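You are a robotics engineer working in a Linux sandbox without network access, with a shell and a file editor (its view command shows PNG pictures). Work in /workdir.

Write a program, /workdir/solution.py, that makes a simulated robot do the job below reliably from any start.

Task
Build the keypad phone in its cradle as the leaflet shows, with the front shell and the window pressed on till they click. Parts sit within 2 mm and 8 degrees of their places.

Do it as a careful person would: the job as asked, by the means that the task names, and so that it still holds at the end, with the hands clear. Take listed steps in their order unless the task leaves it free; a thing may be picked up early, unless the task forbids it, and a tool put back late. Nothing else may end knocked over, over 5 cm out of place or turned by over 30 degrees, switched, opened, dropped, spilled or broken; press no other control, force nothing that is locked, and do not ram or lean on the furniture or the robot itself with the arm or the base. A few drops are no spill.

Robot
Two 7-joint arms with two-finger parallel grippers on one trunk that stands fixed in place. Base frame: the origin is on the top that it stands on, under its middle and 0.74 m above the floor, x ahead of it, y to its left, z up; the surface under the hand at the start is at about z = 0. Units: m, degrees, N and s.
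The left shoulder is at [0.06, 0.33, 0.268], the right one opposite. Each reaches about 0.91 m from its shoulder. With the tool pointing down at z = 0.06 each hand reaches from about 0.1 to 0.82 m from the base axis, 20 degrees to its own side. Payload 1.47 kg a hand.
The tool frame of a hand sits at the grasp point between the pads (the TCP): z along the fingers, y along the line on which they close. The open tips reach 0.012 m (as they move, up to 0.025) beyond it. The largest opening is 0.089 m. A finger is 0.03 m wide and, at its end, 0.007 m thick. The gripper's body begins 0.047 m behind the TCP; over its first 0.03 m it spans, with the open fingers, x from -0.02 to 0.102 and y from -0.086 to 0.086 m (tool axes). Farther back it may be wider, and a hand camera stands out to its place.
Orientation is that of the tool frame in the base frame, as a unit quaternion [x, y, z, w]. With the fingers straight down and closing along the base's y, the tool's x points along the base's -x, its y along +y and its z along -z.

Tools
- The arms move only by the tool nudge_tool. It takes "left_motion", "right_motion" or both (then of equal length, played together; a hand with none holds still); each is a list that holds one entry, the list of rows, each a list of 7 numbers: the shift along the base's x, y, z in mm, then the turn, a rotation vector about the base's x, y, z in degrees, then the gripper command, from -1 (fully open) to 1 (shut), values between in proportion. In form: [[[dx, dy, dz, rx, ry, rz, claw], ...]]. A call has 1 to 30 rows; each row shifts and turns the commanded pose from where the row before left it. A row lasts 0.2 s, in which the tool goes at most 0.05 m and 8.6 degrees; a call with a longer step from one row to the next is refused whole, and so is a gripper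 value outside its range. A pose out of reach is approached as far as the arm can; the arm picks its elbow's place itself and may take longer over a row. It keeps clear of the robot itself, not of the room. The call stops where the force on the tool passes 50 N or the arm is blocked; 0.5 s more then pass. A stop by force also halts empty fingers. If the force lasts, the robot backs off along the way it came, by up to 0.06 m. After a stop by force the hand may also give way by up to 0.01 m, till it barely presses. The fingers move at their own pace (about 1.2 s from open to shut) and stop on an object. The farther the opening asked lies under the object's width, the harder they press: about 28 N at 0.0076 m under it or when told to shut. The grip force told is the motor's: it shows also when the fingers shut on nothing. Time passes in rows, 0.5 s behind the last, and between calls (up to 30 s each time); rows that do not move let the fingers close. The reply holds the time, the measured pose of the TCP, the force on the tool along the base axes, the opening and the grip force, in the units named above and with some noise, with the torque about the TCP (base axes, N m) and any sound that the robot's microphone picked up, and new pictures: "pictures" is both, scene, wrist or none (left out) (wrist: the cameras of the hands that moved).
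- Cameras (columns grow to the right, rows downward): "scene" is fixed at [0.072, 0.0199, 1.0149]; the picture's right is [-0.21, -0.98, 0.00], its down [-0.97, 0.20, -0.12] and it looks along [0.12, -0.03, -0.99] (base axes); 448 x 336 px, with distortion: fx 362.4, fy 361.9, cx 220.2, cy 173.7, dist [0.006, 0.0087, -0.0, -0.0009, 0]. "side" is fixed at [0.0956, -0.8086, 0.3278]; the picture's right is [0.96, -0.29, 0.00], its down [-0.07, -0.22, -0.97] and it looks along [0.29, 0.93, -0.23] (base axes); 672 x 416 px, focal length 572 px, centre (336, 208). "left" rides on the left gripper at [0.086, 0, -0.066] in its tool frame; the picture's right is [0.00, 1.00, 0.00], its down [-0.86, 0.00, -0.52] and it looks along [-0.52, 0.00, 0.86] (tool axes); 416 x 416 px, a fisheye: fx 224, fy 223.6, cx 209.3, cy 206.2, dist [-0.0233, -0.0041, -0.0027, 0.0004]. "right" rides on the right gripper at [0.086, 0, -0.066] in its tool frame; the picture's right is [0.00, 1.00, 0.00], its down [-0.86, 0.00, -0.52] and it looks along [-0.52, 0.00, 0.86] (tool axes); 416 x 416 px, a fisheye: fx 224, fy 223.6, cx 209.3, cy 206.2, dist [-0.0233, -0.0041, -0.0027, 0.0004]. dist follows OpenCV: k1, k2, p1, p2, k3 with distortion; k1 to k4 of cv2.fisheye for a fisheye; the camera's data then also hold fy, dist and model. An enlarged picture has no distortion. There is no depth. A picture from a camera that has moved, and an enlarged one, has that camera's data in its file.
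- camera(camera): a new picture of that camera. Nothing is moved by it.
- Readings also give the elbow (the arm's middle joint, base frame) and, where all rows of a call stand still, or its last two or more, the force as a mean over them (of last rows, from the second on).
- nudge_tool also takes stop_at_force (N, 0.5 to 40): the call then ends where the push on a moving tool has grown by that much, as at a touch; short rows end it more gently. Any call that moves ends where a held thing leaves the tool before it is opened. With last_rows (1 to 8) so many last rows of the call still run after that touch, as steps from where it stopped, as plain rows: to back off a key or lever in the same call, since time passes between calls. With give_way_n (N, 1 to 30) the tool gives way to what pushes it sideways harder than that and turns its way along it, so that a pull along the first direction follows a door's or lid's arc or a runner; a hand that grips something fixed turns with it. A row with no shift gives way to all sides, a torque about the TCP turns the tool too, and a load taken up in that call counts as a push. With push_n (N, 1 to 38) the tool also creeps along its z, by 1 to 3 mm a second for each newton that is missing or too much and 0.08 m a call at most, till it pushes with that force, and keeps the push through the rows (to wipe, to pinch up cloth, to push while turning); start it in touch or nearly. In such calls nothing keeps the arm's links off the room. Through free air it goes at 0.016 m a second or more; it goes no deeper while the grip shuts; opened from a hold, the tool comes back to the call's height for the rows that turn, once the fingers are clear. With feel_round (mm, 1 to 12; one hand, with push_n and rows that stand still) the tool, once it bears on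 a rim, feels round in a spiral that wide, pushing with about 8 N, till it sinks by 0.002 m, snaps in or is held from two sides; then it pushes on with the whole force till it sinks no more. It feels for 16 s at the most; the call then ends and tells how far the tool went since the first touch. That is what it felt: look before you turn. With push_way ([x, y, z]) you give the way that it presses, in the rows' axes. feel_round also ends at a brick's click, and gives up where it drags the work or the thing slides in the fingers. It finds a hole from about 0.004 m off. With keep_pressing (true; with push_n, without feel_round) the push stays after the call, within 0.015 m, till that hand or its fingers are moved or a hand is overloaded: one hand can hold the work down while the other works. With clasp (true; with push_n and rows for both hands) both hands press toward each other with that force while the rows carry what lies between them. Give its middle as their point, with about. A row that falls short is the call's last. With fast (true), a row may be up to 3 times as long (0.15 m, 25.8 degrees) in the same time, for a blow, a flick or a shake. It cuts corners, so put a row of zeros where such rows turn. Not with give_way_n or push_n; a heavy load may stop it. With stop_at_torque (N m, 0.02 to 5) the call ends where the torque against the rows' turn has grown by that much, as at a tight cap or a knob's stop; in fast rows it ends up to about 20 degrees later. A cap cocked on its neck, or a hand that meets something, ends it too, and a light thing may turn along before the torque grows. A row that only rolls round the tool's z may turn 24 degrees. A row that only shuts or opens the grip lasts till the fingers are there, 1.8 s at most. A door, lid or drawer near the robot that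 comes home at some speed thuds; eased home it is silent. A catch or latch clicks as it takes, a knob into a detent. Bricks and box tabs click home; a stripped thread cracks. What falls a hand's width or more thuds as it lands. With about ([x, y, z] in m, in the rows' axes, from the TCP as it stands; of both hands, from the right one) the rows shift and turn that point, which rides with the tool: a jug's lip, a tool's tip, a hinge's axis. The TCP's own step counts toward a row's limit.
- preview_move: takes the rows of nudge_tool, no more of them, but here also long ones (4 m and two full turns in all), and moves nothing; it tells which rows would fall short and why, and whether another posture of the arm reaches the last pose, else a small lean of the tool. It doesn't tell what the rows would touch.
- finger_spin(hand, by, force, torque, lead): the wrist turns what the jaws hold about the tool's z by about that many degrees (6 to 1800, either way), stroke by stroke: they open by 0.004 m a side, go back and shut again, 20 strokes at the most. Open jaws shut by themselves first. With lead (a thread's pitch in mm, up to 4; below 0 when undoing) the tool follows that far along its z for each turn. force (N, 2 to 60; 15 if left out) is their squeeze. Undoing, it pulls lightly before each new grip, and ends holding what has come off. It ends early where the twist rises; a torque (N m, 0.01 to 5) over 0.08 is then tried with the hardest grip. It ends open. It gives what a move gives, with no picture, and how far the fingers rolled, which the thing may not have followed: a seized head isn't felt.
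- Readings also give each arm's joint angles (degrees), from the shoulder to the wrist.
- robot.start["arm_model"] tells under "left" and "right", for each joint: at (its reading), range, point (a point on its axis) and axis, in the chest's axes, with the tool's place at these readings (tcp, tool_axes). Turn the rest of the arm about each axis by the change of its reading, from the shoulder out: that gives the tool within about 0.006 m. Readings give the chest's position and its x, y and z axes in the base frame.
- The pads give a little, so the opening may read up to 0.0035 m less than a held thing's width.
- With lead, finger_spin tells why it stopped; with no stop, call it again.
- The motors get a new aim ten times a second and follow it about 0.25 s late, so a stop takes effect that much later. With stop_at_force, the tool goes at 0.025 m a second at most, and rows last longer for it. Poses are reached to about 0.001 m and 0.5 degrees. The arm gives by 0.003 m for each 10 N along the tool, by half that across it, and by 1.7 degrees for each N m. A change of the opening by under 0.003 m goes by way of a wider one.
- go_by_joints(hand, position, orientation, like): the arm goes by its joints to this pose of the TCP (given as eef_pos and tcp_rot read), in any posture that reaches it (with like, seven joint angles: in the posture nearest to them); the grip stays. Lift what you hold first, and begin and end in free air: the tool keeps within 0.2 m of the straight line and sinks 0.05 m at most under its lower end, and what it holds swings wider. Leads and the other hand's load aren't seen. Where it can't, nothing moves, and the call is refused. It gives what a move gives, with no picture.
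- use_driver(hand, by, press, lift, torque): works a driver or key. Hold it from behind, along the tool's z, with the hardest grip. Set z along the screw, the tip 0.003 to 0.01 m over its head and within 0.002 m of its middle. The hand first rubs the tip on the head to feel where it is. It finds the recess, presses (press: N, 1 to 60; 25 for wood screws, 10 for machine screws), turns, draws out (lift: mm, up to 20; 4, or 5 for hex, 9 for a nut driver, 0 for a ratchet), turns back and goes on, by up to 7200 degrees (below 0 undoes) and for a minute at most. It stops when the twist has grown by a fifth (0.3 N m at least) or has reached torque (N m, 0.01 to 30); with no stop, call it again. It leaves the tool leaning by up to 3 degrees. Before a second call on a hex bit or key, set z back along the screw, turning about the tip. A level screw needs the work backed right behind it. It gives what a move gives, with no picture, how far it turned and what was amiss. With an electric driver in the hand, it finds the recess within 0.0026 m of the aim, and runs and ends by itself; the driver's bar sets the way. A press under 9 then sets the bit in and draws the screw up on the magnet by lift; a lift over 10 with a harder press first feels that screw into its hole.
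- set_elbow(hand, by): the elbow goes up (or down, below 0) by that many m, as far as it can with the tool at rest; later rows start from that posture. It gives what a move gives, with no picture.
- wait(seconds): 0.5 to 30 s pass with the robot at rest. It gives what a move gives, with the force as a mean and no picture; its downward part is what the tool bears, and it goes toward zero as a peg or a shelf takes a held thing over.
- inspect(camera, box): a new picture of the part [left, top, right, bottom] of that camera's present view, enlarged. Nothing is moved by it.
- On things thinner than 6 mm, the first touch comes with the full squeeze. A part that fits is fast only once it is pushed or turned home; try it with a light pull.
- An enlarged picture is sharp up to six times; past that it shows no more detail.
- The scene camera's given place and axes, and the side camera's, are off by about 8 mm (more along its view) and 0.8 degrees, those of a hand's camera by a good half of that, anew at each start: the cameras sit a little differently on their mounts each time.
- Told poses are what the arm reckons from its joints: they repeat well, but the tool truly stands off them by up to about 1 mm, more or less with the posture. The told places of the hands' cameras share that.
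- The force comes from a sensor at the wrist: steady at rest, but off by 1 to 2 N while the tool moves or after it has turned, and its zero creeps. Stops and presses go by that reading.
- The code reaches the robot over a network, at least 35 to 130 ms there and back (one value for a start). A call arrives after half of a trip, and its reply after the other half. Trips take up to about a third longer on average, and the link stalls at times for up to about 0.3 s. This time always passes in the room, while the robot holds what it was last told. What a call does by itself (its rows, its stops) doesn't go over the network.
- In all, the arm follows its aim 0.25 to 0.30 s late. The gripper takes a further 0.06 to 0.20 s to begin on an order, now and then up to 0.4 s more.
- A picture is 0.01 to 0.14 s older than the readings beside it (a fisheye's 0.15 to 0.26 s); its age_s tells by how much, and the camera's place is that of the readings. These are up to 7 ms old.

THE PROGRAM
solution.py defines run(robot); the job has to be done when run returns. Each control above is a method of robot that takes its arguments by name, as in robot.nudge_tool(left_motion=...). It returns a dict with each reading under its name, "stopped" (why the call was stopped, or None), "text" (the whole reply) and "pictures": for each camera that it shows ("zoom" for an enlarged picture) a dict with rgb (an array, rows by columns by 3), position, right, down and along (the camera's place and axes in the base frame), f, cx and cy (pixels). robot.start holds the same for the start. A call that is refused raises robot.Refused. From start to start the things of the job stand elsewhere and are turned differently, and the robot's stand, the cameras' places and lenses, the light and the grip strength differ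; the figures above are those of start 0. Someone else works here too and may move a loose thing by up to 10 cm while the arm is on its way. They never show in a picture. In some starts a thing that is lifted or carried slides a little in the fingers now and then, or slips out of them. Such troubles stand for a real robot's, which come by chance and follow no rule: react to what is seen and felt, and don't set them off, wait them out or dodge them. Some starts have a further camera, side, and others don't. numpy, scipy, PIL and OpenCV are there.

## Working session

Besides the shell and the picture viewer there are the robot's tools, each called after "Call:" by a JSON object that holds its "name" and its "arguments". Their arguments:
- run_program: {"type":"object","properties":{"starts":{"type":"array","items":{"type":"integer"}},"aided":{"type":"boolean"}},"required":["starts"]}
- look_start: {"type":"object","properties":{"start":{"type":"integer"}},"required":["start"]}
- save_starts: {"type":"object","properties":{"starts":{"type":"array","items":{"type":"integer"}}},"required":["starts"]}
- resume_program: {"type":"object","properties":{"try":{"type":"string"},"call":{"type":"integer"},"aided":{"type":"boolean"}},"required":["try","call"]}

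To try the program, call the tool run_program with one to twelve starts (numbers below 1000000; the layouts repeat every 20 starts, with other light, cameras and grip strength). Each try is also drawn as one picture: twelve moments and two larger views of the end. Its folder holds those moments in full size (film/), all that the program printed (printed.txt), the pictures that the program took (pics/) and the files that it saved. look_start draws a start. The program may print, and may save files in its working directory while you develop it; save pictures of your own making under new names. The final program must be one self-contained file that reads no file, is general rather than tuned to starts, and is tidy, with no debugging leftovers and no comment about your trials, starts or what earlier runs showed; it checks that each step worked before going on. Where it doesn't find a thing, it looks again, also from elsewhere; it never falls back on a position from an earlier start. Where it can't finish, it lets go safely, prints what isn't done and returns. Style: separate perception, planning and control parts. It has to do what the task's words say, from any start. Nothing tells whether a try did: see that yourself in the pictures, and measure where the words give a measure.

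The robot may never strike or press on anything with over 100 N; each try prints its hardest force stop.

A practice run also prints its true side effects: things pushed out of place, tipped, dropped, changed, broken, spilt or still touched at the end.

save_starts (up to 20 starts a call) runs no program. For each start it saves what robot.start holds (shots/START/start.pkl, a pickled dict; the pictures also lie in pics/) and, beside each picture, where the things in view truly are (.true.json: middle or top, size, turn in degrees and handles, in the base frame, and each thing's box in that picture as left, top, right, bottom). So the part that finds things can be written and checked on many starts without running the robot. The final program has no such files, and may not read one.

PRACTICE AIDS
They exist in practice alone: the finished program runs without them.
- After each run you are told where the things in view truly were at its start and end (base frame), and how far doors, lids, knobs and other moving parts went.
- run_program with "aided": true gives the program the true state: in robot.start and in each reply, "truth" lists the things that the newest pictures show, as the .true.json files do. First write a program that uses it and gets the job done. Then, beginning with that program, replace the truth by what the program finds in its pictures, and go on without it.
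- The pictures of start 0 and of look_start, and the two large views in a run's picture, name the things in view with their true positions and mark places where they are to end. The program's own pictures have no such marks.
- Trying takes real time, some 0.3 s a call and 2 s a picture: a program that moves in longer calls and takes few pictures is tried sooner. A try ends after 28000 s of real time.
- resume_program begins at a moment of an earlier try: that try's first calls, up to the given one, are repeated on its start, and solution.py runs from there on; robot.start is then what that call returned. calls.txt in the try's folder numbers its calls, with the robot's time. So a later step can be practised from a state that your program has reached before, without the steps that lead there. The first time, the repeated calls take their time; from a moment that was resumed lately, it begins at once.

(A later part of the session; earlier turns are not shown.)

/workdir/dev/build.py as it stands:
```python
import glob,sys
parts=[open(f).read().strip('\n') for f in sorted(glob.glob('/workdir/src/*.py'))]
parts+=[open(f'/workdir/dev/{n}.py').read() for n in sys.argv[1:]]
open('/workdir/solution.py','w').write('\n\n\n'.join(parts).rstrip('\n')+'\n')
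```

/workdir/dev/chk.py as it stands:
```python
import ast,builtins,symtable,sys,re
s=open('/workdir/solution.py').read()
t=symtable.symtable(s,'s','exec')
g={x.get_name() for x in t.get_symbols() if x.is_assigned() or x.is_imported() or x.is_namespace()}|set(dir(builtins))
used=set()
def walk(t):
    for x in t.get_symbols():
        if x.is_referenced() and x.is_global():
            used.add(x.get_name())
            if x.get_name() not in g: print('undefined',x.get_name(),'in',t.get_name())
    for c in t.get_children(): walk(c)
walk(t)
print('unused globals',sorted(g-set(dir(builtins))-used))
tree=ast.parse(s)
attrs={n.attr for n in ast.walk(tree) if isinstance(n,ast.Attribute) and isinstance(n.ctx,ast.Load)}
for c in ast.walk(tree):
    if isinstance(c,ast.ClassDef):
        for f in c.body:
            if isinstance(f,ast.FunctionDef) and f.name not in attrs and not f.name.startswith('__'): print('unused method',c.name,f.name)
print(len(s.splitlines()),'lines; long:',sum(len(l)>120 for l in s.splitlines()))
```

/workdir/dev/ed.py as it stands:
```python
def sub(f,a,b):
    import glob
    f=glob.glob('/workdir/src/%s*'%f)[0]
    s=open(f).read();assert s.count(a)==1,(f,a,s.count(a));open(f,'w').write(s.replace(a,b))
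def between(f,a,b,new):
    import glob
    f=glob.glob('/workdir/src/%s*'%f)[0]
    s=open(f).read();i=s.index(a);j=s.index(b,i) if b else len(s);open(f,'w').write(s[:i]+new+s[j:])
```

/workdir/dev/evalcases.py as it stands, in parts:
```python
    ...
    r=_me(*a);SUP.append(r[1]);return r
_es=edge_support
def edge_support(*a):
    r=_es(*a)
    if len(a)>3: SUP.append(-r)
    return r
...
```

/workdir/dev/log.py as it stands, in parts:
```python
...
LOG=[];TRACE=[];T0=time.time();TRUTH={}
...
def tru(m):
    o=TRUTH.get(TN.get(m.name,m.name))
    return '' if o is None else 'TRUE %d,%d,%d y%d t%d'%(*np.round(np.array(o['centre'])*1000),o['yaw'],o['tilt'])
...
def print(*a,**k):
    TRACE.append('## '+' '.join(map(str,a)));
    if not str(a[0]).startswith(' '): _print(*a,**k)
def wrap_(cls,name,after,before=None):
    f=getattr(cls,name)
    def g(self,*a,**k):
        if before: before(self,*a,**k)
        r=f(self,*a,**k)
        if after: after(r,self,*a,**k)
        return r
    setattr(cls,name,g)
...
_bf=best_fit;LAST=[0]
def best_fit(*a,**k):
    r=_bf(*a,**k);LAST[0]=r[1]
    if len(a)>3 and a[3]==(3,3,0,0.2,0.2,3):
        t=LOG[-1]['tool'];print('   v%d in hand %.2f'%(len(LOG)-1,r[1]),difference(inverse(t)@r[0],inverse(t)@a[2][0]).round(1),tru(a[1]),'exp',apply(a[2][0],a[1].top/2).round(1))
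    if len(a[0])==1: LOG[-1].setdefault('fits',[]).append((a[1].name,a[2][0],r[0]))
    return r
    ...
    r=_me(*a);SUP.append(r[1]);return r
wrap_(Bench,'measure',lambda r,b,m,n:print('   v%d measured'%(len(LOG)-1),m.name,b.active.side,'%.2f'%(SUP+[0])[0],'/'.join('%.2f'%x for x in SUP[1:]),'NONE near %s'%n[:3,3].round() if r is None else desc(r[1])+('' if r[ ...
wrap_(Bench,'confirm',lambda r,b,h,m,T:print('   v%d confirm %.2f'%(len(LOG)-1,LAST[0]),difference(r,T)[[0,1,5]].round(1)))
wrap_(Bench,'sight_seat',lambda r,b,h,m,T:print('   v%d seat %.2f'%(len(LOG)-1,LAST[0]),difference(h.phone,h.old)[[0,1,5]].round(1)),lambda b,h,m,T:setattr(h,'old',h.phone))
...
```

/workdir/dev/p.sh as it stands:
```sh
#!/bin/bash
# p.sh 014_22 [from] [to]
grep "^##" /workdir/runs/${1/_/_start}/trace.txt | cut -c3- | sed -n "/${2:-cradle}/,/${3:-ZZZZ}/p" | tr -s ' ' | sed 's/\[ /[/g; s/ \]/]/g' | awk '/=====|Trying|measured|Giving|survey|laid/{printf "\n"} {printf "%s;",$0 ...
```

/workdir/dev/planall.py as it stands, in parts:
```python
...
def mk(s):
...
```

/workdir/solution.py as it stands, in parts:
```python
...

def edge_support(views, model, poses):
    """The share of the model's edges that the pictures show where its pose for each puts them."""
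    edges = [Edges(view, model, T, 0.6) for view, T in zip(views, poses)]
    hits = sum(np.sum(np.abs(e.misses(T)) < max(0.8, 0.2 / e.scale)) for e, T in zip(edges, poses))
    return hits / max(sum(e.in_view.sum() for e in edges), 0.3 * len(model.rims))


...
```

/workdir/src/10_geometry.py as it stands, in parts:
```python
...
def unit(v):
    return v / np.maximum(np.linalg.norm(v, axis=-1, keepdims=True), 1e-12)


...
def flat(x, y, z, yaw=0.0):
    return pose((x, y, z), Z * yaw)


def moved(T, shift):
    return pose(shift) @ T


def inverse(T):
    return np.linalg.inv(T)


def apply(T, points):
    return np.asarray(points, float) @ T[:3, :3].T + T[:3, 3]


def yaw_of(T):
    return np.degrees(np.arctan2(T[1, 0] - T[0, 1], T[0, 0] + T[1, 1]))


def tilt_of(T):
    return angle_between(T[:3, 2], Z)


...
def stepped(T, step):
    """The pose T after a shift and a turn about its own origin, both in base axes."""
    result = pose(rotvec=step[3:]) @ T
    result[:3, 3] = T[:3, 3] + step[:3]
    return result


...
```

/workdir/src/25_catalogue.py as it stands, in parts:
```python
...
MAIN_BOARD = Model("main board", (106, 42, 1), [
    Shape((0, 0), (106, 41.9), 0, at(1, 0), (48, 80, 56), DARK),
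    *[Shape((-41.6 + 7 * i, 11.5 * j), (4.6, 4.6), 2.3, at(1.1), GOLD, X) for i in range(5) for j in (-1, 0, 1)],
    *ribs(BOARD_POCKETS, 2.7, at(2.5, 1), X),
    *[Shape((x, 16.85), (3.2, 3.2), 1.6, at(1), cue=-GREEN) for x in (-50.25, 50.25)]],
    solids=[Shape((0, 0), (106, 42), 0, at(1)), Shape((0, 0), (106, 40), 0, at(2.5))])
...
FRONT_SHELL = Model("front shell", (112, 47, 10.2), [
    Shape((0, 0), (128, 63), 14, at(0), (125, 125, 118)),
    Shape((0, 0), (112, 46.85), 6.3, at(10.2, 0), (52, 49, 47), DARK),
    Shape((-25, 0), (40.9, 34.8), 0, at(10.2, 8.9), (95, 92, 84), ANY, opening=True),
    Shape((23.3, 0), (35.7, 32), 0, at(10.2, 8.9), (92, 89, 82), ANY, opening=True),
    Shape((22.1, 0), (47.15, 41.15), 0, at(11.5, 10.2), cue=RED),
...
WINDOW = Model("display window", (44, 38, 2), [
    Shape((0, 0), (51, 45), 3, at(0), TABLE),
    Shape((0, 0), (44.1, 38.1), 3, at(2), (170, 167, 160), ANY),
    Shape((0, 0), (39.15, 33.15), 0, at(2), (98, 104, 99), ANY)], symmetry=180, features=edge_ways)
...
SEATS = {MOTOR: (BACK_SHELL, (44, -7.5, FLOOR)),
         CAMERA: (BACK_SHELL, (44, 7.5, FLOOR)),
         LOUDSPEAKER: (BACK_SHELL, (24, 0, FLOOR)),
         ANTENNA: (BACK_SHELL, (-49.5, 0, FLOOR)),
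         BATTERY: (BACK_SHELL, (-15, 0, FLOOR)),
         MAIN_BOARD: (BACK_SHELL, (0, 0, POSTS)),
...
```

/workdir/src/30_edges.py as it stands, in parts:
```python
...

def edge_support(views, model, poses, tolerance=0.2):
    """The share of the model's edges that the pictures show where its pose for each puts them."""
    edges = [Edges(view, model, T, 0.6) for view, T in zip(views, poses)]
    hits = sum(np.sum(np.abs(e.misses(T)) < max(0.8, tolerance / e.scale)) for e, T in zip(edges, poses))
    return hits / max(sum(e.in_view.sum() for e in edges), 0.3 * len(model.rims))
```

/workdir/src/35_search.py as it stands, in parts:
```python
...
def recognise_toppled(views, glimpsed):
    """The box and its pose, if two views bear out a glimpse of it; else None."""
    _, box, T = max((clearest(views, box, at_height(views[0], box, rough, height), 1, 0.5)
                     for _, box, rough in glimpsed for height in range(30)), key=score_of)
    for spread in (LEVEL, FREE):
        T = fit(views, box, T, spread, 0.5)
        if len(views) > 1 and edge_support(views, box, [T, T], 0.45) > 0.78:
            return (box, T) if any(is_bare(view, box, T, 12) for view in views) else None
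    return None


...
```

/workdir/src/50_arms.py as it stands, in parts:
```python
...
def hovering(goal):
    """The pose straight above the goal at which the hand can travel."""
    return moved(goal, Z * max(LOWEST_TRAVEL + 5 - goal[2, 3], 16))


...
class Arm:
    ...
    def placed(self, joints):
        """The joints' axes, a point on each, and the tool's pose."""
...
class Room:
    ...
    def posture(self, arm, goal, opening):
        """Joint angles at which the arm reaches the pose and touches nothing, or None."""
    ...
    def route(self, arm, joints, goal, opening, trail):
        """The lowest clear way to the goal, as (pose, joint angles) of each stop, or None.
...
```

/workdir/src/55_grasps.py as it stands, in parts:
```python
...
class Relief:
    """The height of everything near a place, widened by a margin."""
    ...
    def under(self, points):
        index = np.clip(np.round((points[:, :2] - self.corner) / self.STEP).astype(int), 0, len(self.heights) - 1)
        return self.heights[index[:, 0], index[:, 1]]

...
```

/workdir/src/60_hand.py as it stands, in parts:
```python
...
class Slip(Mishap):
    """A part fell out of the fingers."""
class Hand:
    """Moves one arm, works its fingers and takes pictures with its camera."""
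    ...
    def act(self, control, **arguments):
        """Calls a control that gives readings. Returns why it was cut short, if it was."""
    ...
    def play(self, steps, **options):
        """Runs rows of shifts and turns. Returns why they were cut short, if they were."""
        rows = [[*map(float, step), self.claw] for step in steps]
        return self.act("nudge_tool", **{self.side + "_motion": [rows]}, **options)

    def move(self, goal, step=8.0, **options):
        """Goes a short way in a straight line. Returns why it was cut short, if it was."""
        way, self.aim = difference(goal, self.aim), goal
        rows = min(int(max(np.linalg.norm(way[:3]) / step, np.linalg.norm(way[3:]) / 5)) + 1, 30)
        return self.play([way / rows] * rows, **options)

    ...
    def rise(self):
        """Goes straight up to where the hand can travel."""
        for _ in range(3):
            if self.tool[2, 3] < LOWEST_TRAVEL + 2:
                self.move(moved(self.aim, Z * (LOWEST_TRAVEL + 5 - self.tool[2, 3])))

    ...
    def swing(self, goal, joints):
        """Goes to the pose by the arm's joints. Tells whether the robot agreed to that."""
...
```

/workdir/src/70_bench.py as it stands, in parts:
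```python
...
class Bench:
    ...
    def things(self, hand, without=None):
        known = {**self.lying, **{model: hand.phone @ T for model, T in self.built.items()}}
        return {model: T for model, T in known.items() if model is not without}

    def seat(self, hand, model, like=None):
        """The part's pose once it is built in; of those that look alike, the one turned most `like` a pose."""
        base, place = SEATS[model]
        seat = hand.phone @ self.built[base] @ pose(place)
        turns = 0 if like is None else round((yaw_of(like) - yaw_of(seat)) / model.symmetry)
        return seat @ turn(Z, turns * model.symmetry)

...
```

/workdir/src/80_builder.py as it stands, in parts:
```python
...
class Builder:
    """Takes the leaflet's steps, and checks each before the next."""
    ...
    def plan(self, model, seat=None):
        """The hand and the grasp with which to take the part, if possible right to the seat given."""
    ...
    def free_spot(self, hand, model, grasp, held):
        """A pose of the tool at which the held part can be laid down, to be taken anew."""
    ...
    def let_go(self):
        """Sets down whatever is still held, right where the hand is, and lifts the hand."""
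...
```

```bash
cd /workdir && python3 - <<'E'
exec(open('/workdir/dev/ed.py').read())
sub('30','def edge_support(views, model, poses, tolerance=0.2):','def edge_support(views, model, poses):')
sub('30','max(0.8, tolerance / e.scale)','max(0.8, 0.2 / e.scale)')
sub('35','edge_support(views, box, [T, T], 0.45) > 0.78','clearest(views, box, T, 0, 1)[0] > 0.76')
s=open('/workdir/dev/evalcases.py').read()
s=s.replace('''_es=edge_support
def edge_support(*a):
    r=_es(*a)
    if len(a)>3: SUP.append(-r)''','''_es=clearest
def clearest(*a):
    r=_es(*a)
    if a[3]==0: SUP.append(-r[0])''')
open('/workdir/dev/evalcases.py','w').write(s)
s=open('/workdir/dev/log.py').read()
s=s.replace("wrap_(Bench,'measure',","""_cl=clearest
def clearest(*a):
    r=_cl(*a)
    if a[3]==0: SUP.append(-r[0])
    return r
wrap_(Bench,'measure',""")
s=s.replace("r=_bf(*a,**k);LAST[0]=r[1]","r=_bf(*a,**k);LAST[:]=r[1],LAST[0]").replace("confirm %.2f'%(len(LOG)-1,LAST[0])","confirm %.2f'%(len(LOG)-1,LAST[1])")
open('/workdir/dev/log.py','w').write(s)
E
(python3 dev/evalcases.py 0/2 > /tmp/ev0.txt 2>&1 & python3 dev/evalcases.py 1/2 > /tmp/ev1.txt 2>&1; wait); cat /tmp/ev0.txt /tmp/ev1.txt | cut -c1-170; cat dev/planall.py
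```

```text
XX ('019_34', 110) earpiece n2 sc [0.88] sup [0.67] [427.37  40.34   0.71] y44.9 t9.8 | [426.  39.   2.] y46 t0 
XX ('019_39', 64) loudspeak n1 sc [] sup []  | [186. 208.   7.] y-26 t90 
XX ('019_39', 162) loudspeak n1 sc [0.61] sup []  | [186. 208.   7.] y-26 t90 
XX ('021_28', 61) vibration n2 sc [0.89] sup [0.84] [215.07 118.82   0.85] y91.9 t10.1 | [215. 120.   3.] y-89 t0 
188 cases 4 bad 299 s
XX ('019_39', 75) loudspeak n1 sc [0.77] sup []  | [186. 208.   7.] y-26 t90 
XX ('019_39', 223) loudspeak n1 sc [0.65] sup []  | [186. 208.   7.] y-26 t90 
XX ('019_39', 254) loudspeak n1 sc [0.66] sup []  | [186. 208.   7.] y-26 t90 
XX ('019_39', 287) loudspeak n1 sc [0.7] sup []  | [186. 208.   7.] y-26 t90 
XX ('019_57', 148) display w n2 sc [0.52] sup [0.74] [219.74 145.79  12.52] y114.3 t0.6 | [217. 145.  13.] y-65 t0 
188 cases 5 bad 318 s
exec(open('/workdir/dev/lib.py').read())
class R:
    Refused=Exception
def mk(s):
    r=R();r.start=pickle.load(open(f'/workdir/shots/{s}/start.pkl','rb'));b=Builder(r);B=b.bench;t=truth_of(s);L=layout(s)
    B.room.leaflet=true_leaflet(s);B.cradle=t[BACK_SHELL]
    for h in B.hands: h.phone=B.cradle
    B.active=B.hands[0]
    for m,T in t.items():
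        if m is not BACK_SHELL: B.lying[m]=T
        if m in STANDS: B.lying[STANDS[m]]=flat(*T[:2,3],0,yaw_of(T))
    for m,k in zip(PARTS_BOARDS,('parts board L','parts board R')):
        if k in L: B.lying[m]=flat(*np.array(L[k]['centre'][:2])*1000,0,L[k]['yaw'])
    return b
if __name__=='__main__':
  for s in map(int,sys.argv[1:]):
    b=mk(s);B=b.bench;out=[];t0=time.time()
    for m in SEATS:
        if m in B.lying:
            T=B.lying[m];vs=''
            for h in B.by_ease(T[:3,3]):
                g=B.room.viewpoint(h.arm,h.tool,T[:3,3]+m.top,60,slant=-12)
                if g is not None:
                    v=R();v.camera=g@pose(CAMERA_ON_TOOL);g2=B.room.viewpoint(h.arm,g,T[:3,3]+m.top,60,earlier=[v],slant=33)
                    vs=h.side[0]+('1' if g2 is None else '');break
            try: h,g=b.plan(m,B.seat(B.active,m));out.append('%s %s>%s w%.0f b%.1f d%.1f o%.0f p%.0f%s'%(m.name[:3],vs or 'NOVIEW',h.side[0],g.width,g.bite,g.drop,apply(inverse(g.tool),m.top)[0],180-tilt_of(g.tool),' ASIDE'*(g.seat_yaw is None)))
            except Mishap as e: out.append(str(e))
            B.lying.pop(m)
        b.pressing_pose(B.by_ease(B.cradle[:3,3])[0],m,B.seat(B.active,m))
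        B.built[m]=inverse(B.cradle)@B.seat(B.active,m)
    print(s,round(time.time()-t0),' | '.join(out),flush=True)
```

```bash
cd /workdir; cat > /tmp/a.py <<'E'
exec(open('/workdir/dev/planall.py').read().split('if __name__')[0])
rng=np.random.default_rng(1)
for s in range(int(sys.argv[1]),20,2):
    b=mk(s);B=b.bench;out=[];t0=time.time()
    for m in SEATS:
        if m in (MAIN_BOARD,WINDOW):
            T0=B.lying[m];n=0
            for _ in range(300):
                f=rng.uniform();p=T0[:2,3]*f+B.cradle[:2,3]*(1-f)+rng.normal(0,35,2);T=flat(*p,0,yaw_of(T0)*f-90*(1-f)+rng.normal(0,15))
                h=Relief(T[:3,3],B.things(B.active,without=m),0).under(apply(T,m.spots))
                if np.ptp(h)>0.1 or h[0]>6: continue
                T[2,3]=h[0];B.lying[m]=T;n+=1
                try:
                    hd,g=b.plan(m,B.seat(B.active,m))
                    if not g.is_low: out.append('NO')
                    else:
                        tool=hovering(T@g.tool);hd.reply=dict(hd.reply);hd.reply[hd.side+'_eef_pos']=tool[:3,3]/1000;hd.reply[hd.side+'_tcp_rot']=Rotation.from_matrix(tool[:3,:3]).as_quat()
                        G=b.free_spot(hd,m,g,inverse(g.tool));P=G@inverse(g.tool)
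                        r=B.room.route(hd.arm,hd.posture(tool,g.opening),hovering(G),g.opening,[])
                        out.append('%s%.0f>z%.0f%s'%(hd.side[0],180-tilt_of(g.tool),P[2,3],'' if r else 'NOROUTE'))
                except Mishap as e: out.append('NOPLAN')
                if n==3: break
            out.append('|')
        B.lying.pop(m,None);B.built[m]=inverse(B.cradle)@B.seat(B.active,m)
    print(s,round(time.time()-t0),' '.join(out),flush=True)
E
(python3 /tmp/a.py 0 > /tmp/o0 & python3 /tmp/a.py 1 > /tmp/o1; wait); sort -n /tmp/o0 /tmp/o1
```

```text
0 24 r58>z12 l46>z12 l58>z12 | l58>z12 l58>z12 l58>z12 |
1 31 l58>z12 l58>z12 NOPLAN | l58>z12 r58>z12 l58>z12 |
2 42 l58>z12 NO l58>z12 | l52>z12 l52>z12 l58>z12 |
3 35 l58>z12 r58>z12 NOPLAN | l58>z12 l58>z12 l58>z12 |
4 25 l58>z12 l58>z12 l58>z12 | l58>z12 l58>z12 l58>z12 |
5 30 NOPLAN r58>z12 r58>z12 | r58>z12 r58>z12 r58>z12 |
6 18 r58>z12 NOPLAN l58>z12 | l58>z12 l58>z12 l58>z12 |
7 27 l58>z12 NOPLAN NOPLAN | l58>z12 l58>z12 l52>z12 |
8 40 l58>z12 NOPLAN l58>z12 | l58>z12 l58>z12 l58>z12 |
9 48 l58>z12 l58>z12 l58>z12 | l58>z12 l58>z12 l52>z12 |
10 34 l58>z12 l58>z12 l58>z12 | l58>z12 l58>z12 l52>z12 |
11 34 r52>z12 r58>z12 NOPLAN | l52>z12 l58>z12 l58>z12 |
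12 20 r58>z12 l58>z12 l58>z12 | l58>z12 l46>z12 l58>z12 |
13 39 l58>z12 r58>z12 NO | l58>z12 l58>z12 l58>z12 |
14 46 l58>z12 l58>z12 l46>z12 | l58>z12 l58>z12 l58>z12 |
15 33 NOPLAN l58>z12 NOPLAN | l58>z12 l52>z12 l52>z12 |
16 22 NOPLAN l58>z12 NOPLAN | l52>z12 l52>z12 l58>z12 |
17 27 l58>z12 l58>z12 l58>z12 | NO r58>z12 r58>z12 |
18 32 l58>z12 l46>z12 NO | l58>z12 l58>z12 l58>z12 |
19 35 l58>z12 l58>z12 l58>z12 | l52>z12 r58>z12 r58>z12 |
```

```bash
cd /workdir && cat > dev/t6.py <<'E'
_travel=Hand.travel;DROPPED=set();RNG=[]
def travel_(hand,goal):
    m=hand.load
    if m and m.name not in DROPPED:
        DROPPED.add(m.name);rng=RNG[0];hand.rise()
        stops=hand.room.route(hand.arm,hand.joints,goal,hand.opening,hand.trail)
        if stops:
            f=rng.uniform(0.1,1);j0=hand.joints;j=j0+(stops[0][1]-j0)*f;T=hand.arm.placed(j)[2]
            if hand.swing(T,j):
                way=unit((goal[:3,3]-T[:3,3])*(1,1,0));tilt=rng.normal(0,12 if m.is_small else 3,2).clip(-20,20)
                T2=stepped(T,np.r_[0,0,6,tilt,0])
                if hand.posture(T2) is not None and hand.posture(moved(T2,40*way)) is not None: hand.move(T2)
                else: way*=0
                hand.load=None;hand.asked_opening=hand.opening+4
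                hand.play([np.r_[10*way,0,0,0]]*4);hand.aim=hand.tool
                hand.act('wait',seconds=0.5)
                raise Slip(f'{m.name} DROPPED')
    return _travel(hand,goal)
Hand.travel=travel_
_install=Builder.install
def install_(b,m):
    if not RNG: RNG.append(np.random.default_rng(int(abs(b.bench.hands[0].mount[0,3])*1e4)))
    try: _install(b,m)
    except Mishap as e:
        print('FAILED',e,tru(m));b.let_go()
        if m in (MAIN_BOARD,FRONT_SHELL): raise
Builder.install=install_
E
python3 - <<'E'
s=open('/workdir/dev/log.py').read()
s=s.replace("if not str(a[0]).startswith(' '):","if not str(a[0]).startswith((' ','laid','coax')) and 'DROPPED' not in str(a[0]):")
open('/workdir/dev/log.py','w').write(s)
E
python3 dev/build.py t6 log; python3 dev/chk.py
```

```text
unused globals ['GOLD', 'GREEN', 'PINS']
2057 lines; long: 18
```

Call:
{"name": "run_program", "arguments": {"starts": [41,42,44,47,49,53], "aided": true}}

```text
start 41: the program ran to its end; ended at 3723 s after 2711 calls; force stops 0; side effects: none; picture: runs/025_start41/film.png
truly, at the start (base frame, m): antenna block middle [0.277, 0.154, 0.008], turned -112.0 degrees; loudspeaker middle [0.303, -0.171, 0.003], turned 43.0 degrees; camera module middle [0.389, -0.054, 0.003], turned 100.0 degrees; vibration motor middle [0.32, 0.148, 0.008], turned -41.0 degrees; grey battery middle [0.188, 0.224, 0.003], turned 58.0 degrees; main board middle [0.389, 0.13, 0.013], turned -95.0 degrees; key mat middle [0.341, -0.337, 0.015], turned -97.0 degrees; small display middle [0.352, -0.253, 0.014], turned -97.0 degrees; earpiece middle [0.292, 0.003, 0.002], turned -114.0 degrees; front shell middle [0.47, -0.313, 0.011], turned -97.0 degrees; display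 window middle [0.414, -0.266, 0.013], turned -97.0 degrees; leaflet middle [0.55, 0.04, 0.133], turned -91.0 degrees; parts board middle [0.408, -0.306, 0.006], turned -97.0 degrees; parts board middle [0.341, 0.134, 0.006], turned -95.0 degrees; back shell middle [0.293, -0.08, 0.018], turned -90.0 degrees; connector bracket middle [0.365, -0.549, 0.007], turned -90.0 degrees
truly, at the end (base frame, m): antenna block middle [0.293, -0.03, 0.016], turned 89.0 degrees; loudspeaker middle [0.293, -0.104, 0.016], turned -91.0 degrees; camera module middle [0.3, -0.124, 0.016], turned 179.0 degrees; vibration motor middle [0.285, -0.124, 0.016], turned 89.0 degrees; grey battery middle [0.293, -0.065, 0.016], turned -90.0 degrees; main board middle [0.293, -0.08, 0.021], turned -90.0 degrees; key mat middle [0.376, -0.12, 0.003], turned -58.0 degrees; small display middle [0.293, -0.102, 0.023], turned -90.0 degrees; earpiece middle [0.293, -0.129, 0.023], turned -90.0 degrees; front shell middle [0.293, -0.08, 0.022], turned -90.0 degrees; display window middle [0.293, -0.102, 0.028], turned 91.0 degrees
Trying again: the fingers did not meet the vibration motor.
Trying again: the fingers did not meet the vibration motor.
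Trying again: the fingers did not get hold of the antenna block.
Trying again: the antenna block is not where it was expected.
Trying again: the fingers did not get hold of the antenna block.
Trying again: the fingers did not get hold of the antenna block.
Trying again: the fingers did not get hold of the antenna block.
Trying again: the fingers did not get hold of the antenna block.
FAILED the key mat is nowhere to be seen TRUE 376,-121,3 y-58 t180
Not done: key mat.
real 4701

start 42: the program ran to its end; ended at 2671 s after 1947 calls; force stops 0; side effects: none; picture: runs/025_start42/film.png
truly, at the start (base frame, m): antenna block middle [0.212, 0.087, 0.003], turned 8.0 degrees; loudspeaker middle [0.415, 0.213, 0.003], turned 120.0 degrees; camera module middle [0.311, 0.231, 0.003], turned -140.0 degrees; vibration motor middle [0.348, 0.01, 0.003], turned -134.0 degrees; grey battery middle [0.219, 0.152, 0.003], turned 95.0 degrees; main board middle [0.292, 0.37, 0.013], turned -78.0 degrees; key mat middle [0.258, -0.193, 0.015], turned -65.0 degrees; small display middle [0.222, -0.116, 0.014], turned -65.0 degrees; earpiece middle [0.233, 0.04, 0.002], turned 60.0 degrees; front shell middle [0.355, -0.105, 0.011], turned -65.0 degrees; display window middle [0.282, -0.094, 0.013], turned -65.0 degrees; parts board middle [0.297, -0.131, 0.006], turned -65.0 degrees; leaflet middle [0.559, 0.106, 0.133], turned -85.0 degrees; parts board middle [0.245, 0.36, 0.006], turned -78.0 degrees; back shell middle [0.293, 0.12, 0.018], turned -90.0 degrees; connector bracket middle [0.365, -0.349, 0.007], turned -90.0 degrees
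truly, at the end (base frame, m): antenna block middle [0.292, 0.17, 0.016], turned -90.0 degrees; loudspeaker middle [0.293, 0.096, 0.016], turned 90.0 degrees; vibration motor middle [0.286, 0.076, 0.016], turned -90.0 degrees; grey battery middle [0.292, 0.136, 0.016], turned -90.0 degrees; main board middle [0.292, 0.121, 0.021], turned -90.0 degrees; key mat middle [0.293, 0.146, 0.025], turned -90.0 degrees; small display middle [0.292, 0.099, 0.023], turned -90.0 degrees; earpiece middle [0.277, 0.007, 0.003], turned -115.0 degrees; front shell middle [0.293, 0.12, 0.022], turned -90.0 degrees; display window middle [0.292, 0.099, 0.028], turned 90.0 degrees
Trying again: the fingers did not meet the loudspeaker.
Trying again: the battery does not sit in its seat.
Trying again: the right arm has no clear way.
Trying again: the right arm has no clear way.
FAILED the right arm has no clear way TRUE 287,36,7 y93 t101
Trying again: the key mat does not sit in its seat.
Trying again: the key mat does not sit in its seat.
Trying again: the key mat does not sit in its seat.
Not done: earpiece.
real 3425

start 44: the program ran to its end; ended at 1209 s after 821 calls; force stops 0; side effects: none; picture: runs/025_start44/film.png
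truly, at the start (base frame, m): antenna block middle [0.061, 0.129, 0.003], turned 145.0 degrees; loudspeaker middle [0.2, 0.303, 0.003], turned -45.0 degrees; camera module middle [0.213, 0.193, 0.003], turned 42.0 degrees; vibration motor middle [0.249, 0.349, 0.003], turned -50.0 degrees; grey battery middle [0.331, 0.245, 0.008], turned 98.0 degrees; main board middle [0.432, 0.241, 0.013], turned -91.0 degrees; key mat middle [0.294, -0.24, 0.015], turned -100.0 degrees; small display middle [0.309, -0.156, 0.014], turned -100.0 degrees; earpiece middle [0.432, -0.032, 0.002], turned 155.0 degrees; front shell middle [0.424, -0.223, 0.011], turned -100.0 degrees; display window middle [0.371, -0.173, 0.013], turned -100.0 degrees; parts board middle [0.384, 0.242, 0.006], turned -91.0 degrees; leaflet middle [0.593, 0.01, 0.133], turned -91.0 degrees; back shell middle [0.293, 0.02, 0.018], turned -90.0 degrees; parts board middle [0.362, -0.212, 0.006], turned -100.0 degrees
truly, at the end (base frame, m): antenna block middle [0.293, 0.069, 0.016], turned -90.0 degrees; loudspeaker middle [0.293, -0.004, 0.016], turned -91.0 degrees; camera module middle [0.301, -0.024, 0.016], turned 88.0 degrees; vibration motor middle [0.286, -0.024, 0.016], turned 91.0 degrees; grey battery middle [0.294, 0.035, 0.016], turned -90.0 degrees; main board middle [0.344, 0.045, 0.008], turned -90.0 degrees; key mat middle [0.294, -0.24, 0.015], turned -100.0 degrees; small display middle [0.309, -0.156, 0.014], turned -100.0 degrees; earpiece middle [0.432, -0.032, 0.002], turned 155.0 degrees; front shell middle [0.424, -0.223, 0.011], turned -100.0 degrees; display window middle [0.371, -0.173, 0.013], turned -100.0 degrees
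Trying again: the battery slipped out of the fingers.
Trying again: the battery slipped out of the fingers.
Trying again: no hand can take the main board where it lies.
Trying again: no hand can take the main board where it lies.
Trying again: no hand can take the main board where it lies.
Trying again: no hand can take the main board where it lies.
Trying again: no hand can take the main board where it lies.
Trying again: no hand can take the main board where it lies.
Trying again: no hand can take the main board where it lies.
Trying again: no hand can take the main board where it lies.
Trying again: no hand can take the main board where it lies.
Trying again: no hand can take the main board where it lies.
Trying again: no hand can take the main board where it lies.
Trying again: no hand can take the main board where it lies.
Trying again: no hand can take the main board where it lies.
FAILED the main board would not go in TRUE 344,45,8 y-90 t19
Giving up: the main board would not go in.
Not done: main board, earpiece, display, key mat, front shell, display window.
real 1602

start 47: the program ran to its end; ended at 1359 s after 884 calls; force stops 0; side effects: none; picture: runs/025_start47/film.png
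truly, at the start (base frame, m): antenna block middle [0.108, 0.02, 0.003], turned 41.0 degrees; loudspeaker middle [0.337, 0.207, 0.008], turned 124.0 degrees; camera module middle [0.333, 0.309, 0.003], turned 33.0 degrees; vibration motor middle [0.135, 0.198, 0.003], turned 31.0 degrees; grey battery middle [0.377, -0.082, 0.003], turned 136.0 degrees; main board middle [0.348, 0.14, 0.013], turned -91.0 degrees; key mat middle [0.25, -0.391, 0.015], turned -65.0 degrees; small display middle [0.214, -0.314, 0.014], turned -65.0 degrees; earpiece middle [0.174, -0.059, 0.002], turned -46.0 degrees; front shell middle [0.346, -0.303, 0.011], turned -65.0 degrees; display window middle [0.274, -0.292, 0.013], turned -65.0 degrees; leaflet middle [0.559, -0.121, 0.133], turned -89.0 degrees; parts board middle [0.3, 0.141, 0.006], turned -91.0 degrees; back shell middle [0.243, -0.08, 0.018], turned -90.0 degrees; connector bracket middle [0.315, -0.549, 0.007], turned -90.0 degrees; parts board middle [0.289, -0.329, 0.006], turned -65.0 degrees
truly, at the end (base frame, m): antenna block middle [0.243, -0.031, 0.016], turned -91.0 degrees; loudspeaker middle [0.243, -0.104, 0.016], turned 89.0 degrees; camera module middle [0.25, -0.124, 0.016], turned 180.0 degrees; vibration motor middle [0.236, -0.124, 0.016], turned 90.0 degrees; grey battery middle [0.243, -0.065, 0.016], turned -90.0 degrees; main board middle [0.306, -0.047, 0.001], turned -96.0 degrees; key mat middle [0.25, -0.391, 0.015], turned -65.0 degrees; small display middle [0.214, -0.314, 0.014], turned -65.0 degrees; earpiece middle [0.174, -0.059, 0.002], turned -46.0 degrees; front shell middle [0.346, -0.303, 0.011], turned -65.0 degrees; display window middle [0.274, -0.292, 0.013], turned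 -65.0 degrees
Trying again: the fingers did not meet the camera module.
Trying again: the fingers did not get hold of the loudspeaker.
Trying again: no hand can take the main board where it lies.
Trying again: no hand can take the main board where it lies.
Trying again: no hand can take the main board where it lies.
Trying again: no hand can take the main board where it lies.
Trying again: no hand can take the main board where it lies.
Trying again: no hand can take the main board where it lies.
Trying again: no hand can take the main board where it lies.
Trying again: no hand can take the main board where it lies.
Trying again: no hand can take the main board where it lies.
Trying again: no hand can take the main board where it lies.
Trying again: no hand can take the main board where it lies.
Trying again: no hand can take the main board where it lies.
Trying again: no hand can take the main board where it lies.
FAILED the main board would not go in TRUE 306,-47,1 y-96 t0
Giving up: the main board would not go in.
Not done: main board, earpiece, display, key mat, front shell, display window.
real 1713

start 49: the program ran to its end; ended at 2383 s after 1665 calls; force stops 3, the hardest at 68 N; side effects: none; picture: runs/025_start49/film.png
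truly, at the start (base frame, m): antenna block middle [0.249, 0.241, 0.008], turned -64.0 degrees; loudspeaker middle [0.159, 0.253, 0.003], turned -51.0 degrees; camera module middle [0.326, 0.257, 0.008], turned 23.0 degrees; vibration motor middle [0.315, -0.074, 0.003], turned -94.0 degrees; grey battery middle [0.337, 0.035, 0.003], turned -142.0 degrees; main board middle [0.321, 0.175, 0.013], turned -90.0 degrees; key mat middle [0.174, -0.248, 0.015], turned -92.0 degrees; small display middle [0.177, -0.163, 0.014], turned -92.0 degrees; earpiece middle [0.346, -0.038, 0.002], turned -24.0 degrees; front shell middle [0.3, -0.213, 0.011], turned -92.0 degrees; display window middle [0.241, -0.171, 0.013], turned -92.0 degrees; leaflet middle [0.513, -0.084, 0.133], turned -89.0 degrees; parts board middle [0.273, 0.175, 0.006], turned -90.0 degrees; back shell middle [0.243, -0.03, 0.018], turned -90.0 degrees; parts board middle [0.238, -0.21, 0.006], turned -92.0 degrees
truly, at the end (base frame, m): antenna block middle [0.243, 0.02, 0.016], turned -90.0 degrees; loudspeaker middle [0.163, -0.031, 0.007], turned -135.0 degrees; camera module middle [0.25, -0.074, 0.016], turned -90.0 degrees; vibration motor middle [0.236, -0.073, 0.016], turned 90.0 degrees; grey battery middle [0.243, -0.015, 0.016], turned -90.0 degrees; main board middle [0.299, 0.005, 0.007], turned -90.0 degrees; key mat middle [0.174, -0.248, 0.015], turned -92.0 degrees; small display middle [0.177, -0.163, 0.014], turned -92.0 degrees; earpiece middle [0.346, -0.039, 0.002], turned -24.0 degrees; front shell middle [0.3, -0.213, 0.011], turned -92.0 degrees; display window middle [0.241, -0.171, 0.013], turned -92.0 degrees
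FAILED the loudspeaker would not go in TRUE 163,-31,7 y-135 t90
Trying again: no hand can take the main board where it lies.
Trying again: no hand can take the main board where it lies.
Trying again: no hand can take the main board where it lies.
Trying again: no hand can take the main board where it lies.
Trying again: no hand can take the main board where it lies.
Trying again: no hand can take the main board where it lies.
Trying again: no hand can take the main board where it lies.
Trying again: no hand can take the main board where it lies.
Trying again: no hand can take the main board where it lies.
Trying again: no hand can take the main board where it lies.
Trying again: no hand can take the main board where it lies.
Trying again: no hand can take the main board where it lies.
Trying again: no hand can take the main board where it lies.
FAILED the main board would not go in TRUE 299,5,7 y-90 t17
Giving up: the main board would not go in.
Not done: loudspeaker, main board, earpiece, display, key mat, front shell, display window.
real 2996

start 53: the program ran to its end; ended at 2173 s after 1538 calls; force stops 0; side effects: none; picture: runs/025_start53/film.png
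truly, at the start (base frame, m): antenna block middle [0.19, 0.337, 0.003], turned -53.0 degrees; loudspeaker middle [0.148, -0.034, 0.003], turned 173.0 degrees; camera module middle [0.156, 0.253, 0.003], turned 77.0 degrees; vibration motor middle [0.377, -0.025, 0.003], turned -18.0 degrees; grey battery middle [0.43, 0.306, 0.008], turned 42.0 degrees; main board middle [0.406, 0.225, 0.013], turned -95.0 degrees; key mat middle [0.247, -0.222, 0.015], turned -107.0 degrees; small display middle [0.271, -0.14, 0.014], turned -107.0 degrees; earpiece middle [0.094, -0.139, 0.002], turned 166.0 degrees; front shell middle [0.378, -0.219, 0.011], turned -107.0 degrees; display window middle [0.331, -0.163, 0.013], turned -107.0 degrees; parts board middle [0.359, 0.229, 0.006], turned -95.0 degrees; leaflet middle [0.609, 0.084, 0.133], turned -97.0 degrees; back shell middle [0.293, 0.02, 0.018], turned -90.0 degrees; parts board middle [0.318, -0.201, 0.006], turned -107.0 degrees
truly, at the end (base frame, m): antenna block middle [0.293, 0.07, 0.016], turned -90.0 degrees; loudspeaker middle [0.293, -0.004, 0.016], turned -89.0 degrees; camera module middle [0.302, -0.023, 0.017], turned -89.0 degrees; vibration motor middle [0.286, -0.023, 0.016], turned -90.0 degrees; grey battery middle [0.374, 0.112, 0.003], turned 164.0 degrees; main board middle [0.387, 0.202, 0.012], turned -96.0 degrees; key mat middle [0.247, -0.222, 0.015], turned -107.0 degrees; small display middle [0.271, -0.14, 0.014], turned -107.0 degrees; earpiece middle [0.094, -0.139, 0.002], turned 166.0 degrees; front shell middle [0.378, -0.219, 0.011], turned -107.0 degrees; display window middle [0.331, -0.163, 0.013], turned -107.0 degrees
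Trying again: the views of the back shell do not agree.
Trying again: the views of the back shell do not agree.
Trying again: the fingers did not meet the vibration motor.
Trying again: the camera module does not sit in its seat.
Trying again: the camera module does not sit in its seat.
Trying again: the camera module does not sit in its seat.
FAILED the battery is nowhere to be seen TRUE 374,112,3 y164 t180
Trying again: no hand can take the main board where it lies.
Trying again: no hand can take the main board where it lies.
Trying again: no hand can take the main board where it lies.
Trying again: no hand can take the main board where it lies.
Trying again: no hand can take the main board where it lies.
Trying again: no hand can take the main board where it lies.
Trying again: no hand can take the main board where it lies.
Trying again: no hand can take the main board where it lies.
Trying again: no hand can take the main board where it lies.
Trying again: no hand can take the main board where it lies.
Trying again: no hand can take the main board where it lies.
Trying again: no hand can take the main board where it lies.
Trying again: no hand can take the main board where it lies.
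FAILED the main board would not go in TRUE 387,202,12 y-96 t15
Giving up: the main board would not go in.
Not done: battery, main board, earpiece, display, key mat, front shell, display window.
real 2804
```

```bash
cd /workdir; W=330 dev/p.sh 025_53 cradle "= loud"; W=300 dev/p.sh 025_49 "= loud" "= ante" | head -20; grep -h "force" runs/025_start49/trace.txt | grep -v stop_at | head; grep -h -E "stopped.*(50|passe)" runs/025_start49/trace.txt | cut -c1-220 | head
```

```text
 v2 cradle [295.1 22.4 12.] y-90.0 t0.0 leaflet [515.1 102.4 0.] y-7.5 t55.0; ! the views of the back shell do not agree;
 Trying again: the views of the back shell do not agree.; ! the views of the back shell do not agree;
 Trying again: the views of the back shell do not agree.; feel True [0.4 -0.1 4.4]; v20 calibrated left [292.5 20.1 12.4] y-90.1 t0.0; feel True [0.3 0.4 4.4]; v26 calibrated right [293.6 20.2 12.4] y-90.0 t0.0;
 v56 survey [] ['[359.2 230.5 0.] y84.7 t0.0', '[318.2 -200.9 0.] y73.5 t0.0'];
 ===== vibration motor t=173 real 427;
 v58 measured vibration motor right 0.98 [377.7 -24.9 0.] y162.4 t0.0 TRUE 377,-25,3 y-18 t0; plan right cost 3.6 w6 bite 4.2 drop 1.8 off -12 tilt 0 0 ; touch 0.5; v59 confirm 0.88 [-0. 0.5 -0.4]; settle False 1 [0.3 0.6 0.3]; grip 6.5 6N ; ! vibration motor DROPPED;
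 Trying again: vibration motor DROPPED.;
 v60 measured vibration motor right 0.00 NONE near [333. -10. 8.] TRUE 365,10,3 y170 t180;
 v73 measured vibration motor right 0.60 -0.90 [364.7 9.7 0.] y80.5 t0.0 BOX[6.4 13. 5.] TRUE 365,10,3 y170 t180; plan right cost 0.0 w13 bite 4.6 drop 0.0 off -13 tilt 0 None 62.001267557495346; v74 confirm 0.82 [0.3 -0.3 -0.2]; feel True [-0.2 -0.1 1.9]; grip 12.7 16N ; feel True [0.2 0.1 3.5];
 laid down vibration motor;
 v78 measured vibration motor right 0.59 -0.85 [373.9 20. 0.] y80.6 t0.0 BOX[5. 13. 6.4] TRUE 373,20,3 y171 t90; plan right cost 0.0 w13 bite 6.0 drop 0.0 off -12 tilt 0 None 60.0; v79 confirm 0.85 [-0.1 -0.7 -0.1]; feel True [0.1 -0.4 2.]; grip 12.7 15N ; feel True [-0. -0.2 4.5];
 laid down vibration motor;
 v81 measured vibration motor right 0.90 [374.4 20.7 0.] y170.4 t0.0 TRUE 374,21,3 y171 t0; plan right cost 3.6 w6 bite 4.2 drop 1.8 off -12 tilt 0 0 ; touch 0.6; v82 confirm 0.83 [-0.3 0. -0.3]; settle False 2 [-0. -0.1 -0.1]; grip 6.5 6N ; v83 in hand 0.86 [-0.4 0.1 -0. -0. 0.2 0.1] TRUE 286,-24,39 y-90 t1 exp [286.2 -23.8 39.
 Trying again: the fingers did not meet the vibration motor.;
 v87 measured vibration motor right 0.73 [284.9 -23.7 14.5] y89.9 t14.9 TRUE 286,-24,16 y-90 t0; coax vibration motor [1.4 -0.1 -0.7 0.2 -14.9 -0.1]; touch -1.2; v88 confirm 0.55 [0.4 0.2 0.6]; touch 0.3; v89 seat 0.75 [-0.2 0.2 0.1]; v90 confirm 0.66 [0.4 -0.1 -0.5]; PRESSED 0.33 0; off [-0.4 0.1 0.5]; done TRUE 286,-23,16 y-90
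 ===== camera module t=447 real 719;
 v92 measured camera module right 1.00 [156.3 253.4 0.] y76.6 t0.0 TRUE 156,253,3 y77 t0; plan right cost 6.4 w9 bite 3.9 drop 2.8 off 11 tilt 15 180 ; touch 0.9; v93 confirm 1.00 [0. -0.9 0.1]; settle False 2 [-0.5 -0.1 0.1]; grip 8.8 19N ; ! camera module DROPPED;
 Trying again: camera module DROPPED.;
 v94 measured camera module right 0.00 NONE near [220. 148. 8.] TRUE 216,198,5 y-156 t90;
 v107 measured camera module right 0.34 -0.67/-0.71 NONE near [271. 100. 5.] TRUE 216,198,5 y-156 t90;
 v110 measured camera module right -0.91 [216.9 197.9 0.] y-65.9 t0.0 BOX[5. 9. 9.] TRUE 216,198,5 y-156 t90; plan right cost 0.0 w9 bite 8.0 drop 0.0 off -12 tilt 0 None 60.0; v111 confirm 0.82 [-0.3 0.8 0.]; feel True [0.6 -0.2 1.5]; grip 8.8 16N ; feel True [0.2 -0.2 4.1];
 laid down camera module;
 v113 measured camera module right 1.00 [212.8 22.9 0.] y23.7 t0.0 TRUE 212,22,3 y114 t0; plan right cost 5.7 w9 bite 4.0 drop 3.4 off 9 tilt 8 270 ; touch 0.6; v114 confirm 1.00 [0.1 0. -0.2]; feel True [-0. 0.2 0.1]; settle False 3 [0.1 0.3 0.2]; grip 8.8 19N ; v115 in hand 0.52 [-2.1 0.1 0.3 -0. -0.1 -0.1] TRUE 301,-24,38 y-9
 laid down camera module;
 v117 measured camera module right 1.00 [212.5 22.8 0.] y23.0 t0.0 TRUE 212,23,3 y113 t0; plan right cost 5.7 w9 bite 4.0 drop 3.4 off 9 tilt 8 270 ; touch 0.5; v118 confirm 1.00 [0.4 0.2 0.]; settle False 1 [-0.4 -0.3 0.1]; grip 8.8 16N ; v119 in hand 0.53 [-1.9 0.1 0.3 0. 0.1 0.] TRUE 301,-24,39 y-90 t1 exp [301.2 -23.5 38.8];
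 Trying again: the camera module does not sit in its seat.;
 v125 measured camera module right 1.00 [303.3 -23.4 16.] y0.7 t14.4 TRUE 302,-23,17 y-89 t14; coax camera module [-2.2 0. -2.1 0.1 14.4 -0.7]; touch -1.5; v126 confirm 0.76 [0.8 1. 2.]; touch 1.3; v127 seat 0.77 [0.1 -0.3 -0.]; v128 confirm 0.76 [0.9 1.3 3.5]; PRESSED 0.83 0; off [-0.9 -1.3 -3.5]; ! the camera module does not s
 Trying again: the camera module does not sit in its seat.;
 v130 measured camera module right 1.00 [303. -24. 15.8] y1.4 t14.1 TRUE 302,-24,17 y-89 t14; coax camera module [-1.9 0.3 -2. 0.4 14.1 -1.4]; touch -1.5; v131 confirm 0.80 [0.4 1.6 2.7]; touch 1.4; v132 seat 0.78 [-0.2 0.2 0.]; v133 confirm 0.77 [0.9 1.5 2.8]; PRESSED 0.83 0; off [-0.9 -1.5 -2.8]; ! the camera module does not s
 Trying again: the camera module does not sit in its seat.;
 v135 measured camera module right 1.00 [303.1 -23.5 15.6] y0.8 t13.6 TRUE 302,-23,17 y-89 t14; coax camera module [-2.1 -0. -1.7 0. 13.6 -0.8]; touch -0.9; v136 confirm 0.76 [0.2 0.9 2.6]; touch 1.3; v137 seat 0.78 [-0. 0.2 0.1]; v138 confirm 0.79 [0.7 1.3 2.9]; PRESSED 0.73 0; off [-0.7 -1.3 -2.9]; done TRUE 302,-23,17 y-89 t1
 ===== loudspeaker t=773 real 1041;


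 ===== loudspeaker t=1180 real 1676;
 v333 measured loudspeaker left 0.78 [159.6 253.6 1.8] y128.8 t5.2 TRUE 159,253,3 y-51 t0; plan right cost 11.4 w22 bite 4.2 drop 0.0 off -1 tilt 13 None ; v334 confirm 0.67 [1.4 -1.5 0.6]; feel False [-0.4 0.2 1.2]; grip 22.0 26N ; ! loudspeaker DROPPED;
 Trying again: loudspeaker DROPPED.;
 v335 measured loudspeaker right 0.00 NONE near [165. 57. 8.] TRUE 194,74,3 y89 t180;
 v347 measured loudspeaker right -0.88 [194.2 74. 0.] y89.0 t0.0 BOX[14. 22. 5.] TRUE 194,74,3 y89 t180; plan right cost 10.5 w22 bite 4.2 drop 0.0 off -2 tilt 0 None ; v348 confirm 0.97 [0.4 0.6 0.2]; feel True [-0.4 -1.1 0.9]; grip 22.0 27N ; feel True [-0.2 0.2 4.1];
 laid down loudspeaker;
 v350 measured loudspeaker right -0.90 [163.2 -32. 0.] y89.1 t0.0 BOX[14. 22. 5.] TRUE 163,-31,3 y89 t180; plan right cost 0.0 w22 bite 4.6 drop 0.0 off -16 tilt 0 None 73.0; v351 confirm 0.94 [0.2 -0.2 0.1]; feel True [-0. 0.2 1.3]; grip 22.0 27N ; feel True [0.2 0.3 3.8];
 laid down loudspeaker;
 v354 measured loudspeaker right -0.85 [83.6 129.8 0.] y134.9 t0.0 BOX[5. 22. 14.] TRUE 83,130,7 y-136 t90; plan right cost 10.0 w5 bite 7.0 drop 0.0 off 0 tilt 0 None ; v355 confirm 0.83 [0.3 0.3 -0.7]; feel False [0.1 -0.2 0.5]; grip 5.2 27N ; feel True [0.2 -0. 3.9];
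 laid down loudspeaker;
 v358 measured loudspeaker right -0.83 [163.4 -30.5 0.] y134.5 t0.0 BOX[5. 22. 14.] TRUE 163,-30,7 y-136 t90; plan right cost 10.0 w5 bite 7.0 drop 0.0 off 0 tilt 0 None ; v359 confirm 0.92 [1. -0.1 0.1]; feel False [-0.1 0.4 0.9]; grip 5.2 27N ; feel True [-0.1 0.5 4.];
 laid down loudspeaker;
 v362 measured loudspeaker right -0.79 [163.3 -30.4 0.] y134.2 t0.0 BOX[5. 22. 14.] TRUE 163,-30,7 y-135 t90; plan right cost 10.0 w5 bite 7.0 drop 0.0 off 0 tilt 0 None ; v363 confirm 0.85 [0.1 0.3 0.1]; feel False [0. -0. 0.5]; grip 5.2 27N ; feel True [-0.4 0.6 3.8];
 laid down loudspeaker;
 v366 measured loudspeaker right -0.82 [163. -30.1 0.] y134.3 t0.0 BOX[5. 22. 14.] TRUE 163,-30,7 y-136 t90; plan right cost 10.0 w5 bite 7.0 drop 0.0 off 0 tilt 0 None ; v367 confirm 0.76 [0.5 -0.3 -0.2]; feel False [0.4 0.3 0.9]; grip 5.2 27N ; feel True [0.2 0.4 4.];
 laid down loudspeaker;
 v370 measured loudspeaker right -0.84 [163.4 -29.9 0.] y134.4 t0.0 BOX[5. 22. 14.] TRUE 163,-30,7 y-136 t90; plan right cost 10.0 w5 bite 7.0 drop 0.0 off 0 tilt 0 None ; v371 confirm 0.88 [1. -0.2 -0.1]; feel False [0.1 0.8 0.6]; grip 5.2 26N ; feel True [0.1 0.3 3.3];
 laid down loudspeaker;
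 v374 measured loudspeaker right -0.82 [163.4 -30.3 0.] y133.9 t0.0 BOX[5. 22. 14.] TRUE 163,-30,7 y-136 t90; plan right cost 10.0 w5 bite 7.0 drop 0.0 off 0 tilt 0 None ; v375 confirm 0.82 [0.8 -0. 0.5]; feel False [0.1 -0.2 -0.1]; grip 5.2 27N ; feel True [-0.4 0.6 4.];
957 r go_by [0 0 0]  pos [ 563.1 -359.4  238.4] F [2.2, -2.5, -0.9] open 60.4/60.0 g0 stopped (right hand): the force on the tool passed its limit at 50 N (the r 
##    ! the right arm was stopped (right hand): the force 
958 r go_by [0 0 0]  pos [ 582.  -363.6  219. ] F [0.1, -2.6, 0.5] open 60.4/60.0 g0 stopped (right hand): the force on the tool passed its limit at 50 N (the r 
##    ! the right arm was stopped (right hand): the force 
959 r go_by [0 0 0]  pos [ 589.2 -370.7  218.1] F [0.4, -2.7, 1.3] open 62.0/60.0 g1 stopped (right hand): the force on the tool passed its limit at 68 N (the r 
##    ! the right arm was stopped (right hand): the force 
957 r go_by [0 0 0]  pos [ 563.1 -359.4  238.4] F [2.2, -2.5, -0.9] open 60.4/60.0 g0 stopped (right hand): the force on the tool passed its limit at 50 N (the r 
958 r go_by [0 0 0]  pos [ 582.  -363.6  219. ] F [0.1, -2.6, 0.5] open 60.4/60.0 g0 stopped (right hand): the force on the tool passed its limit at 50 N (the r 
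959 r go_by [0 0 0]  pos [ 589.2 -370.7  218.1] F [0.4, -2.7, 1.3] open 62.0/60.0 g1 stopped (right hand): the force on the tool passed its limit at 68 N (the r 
```

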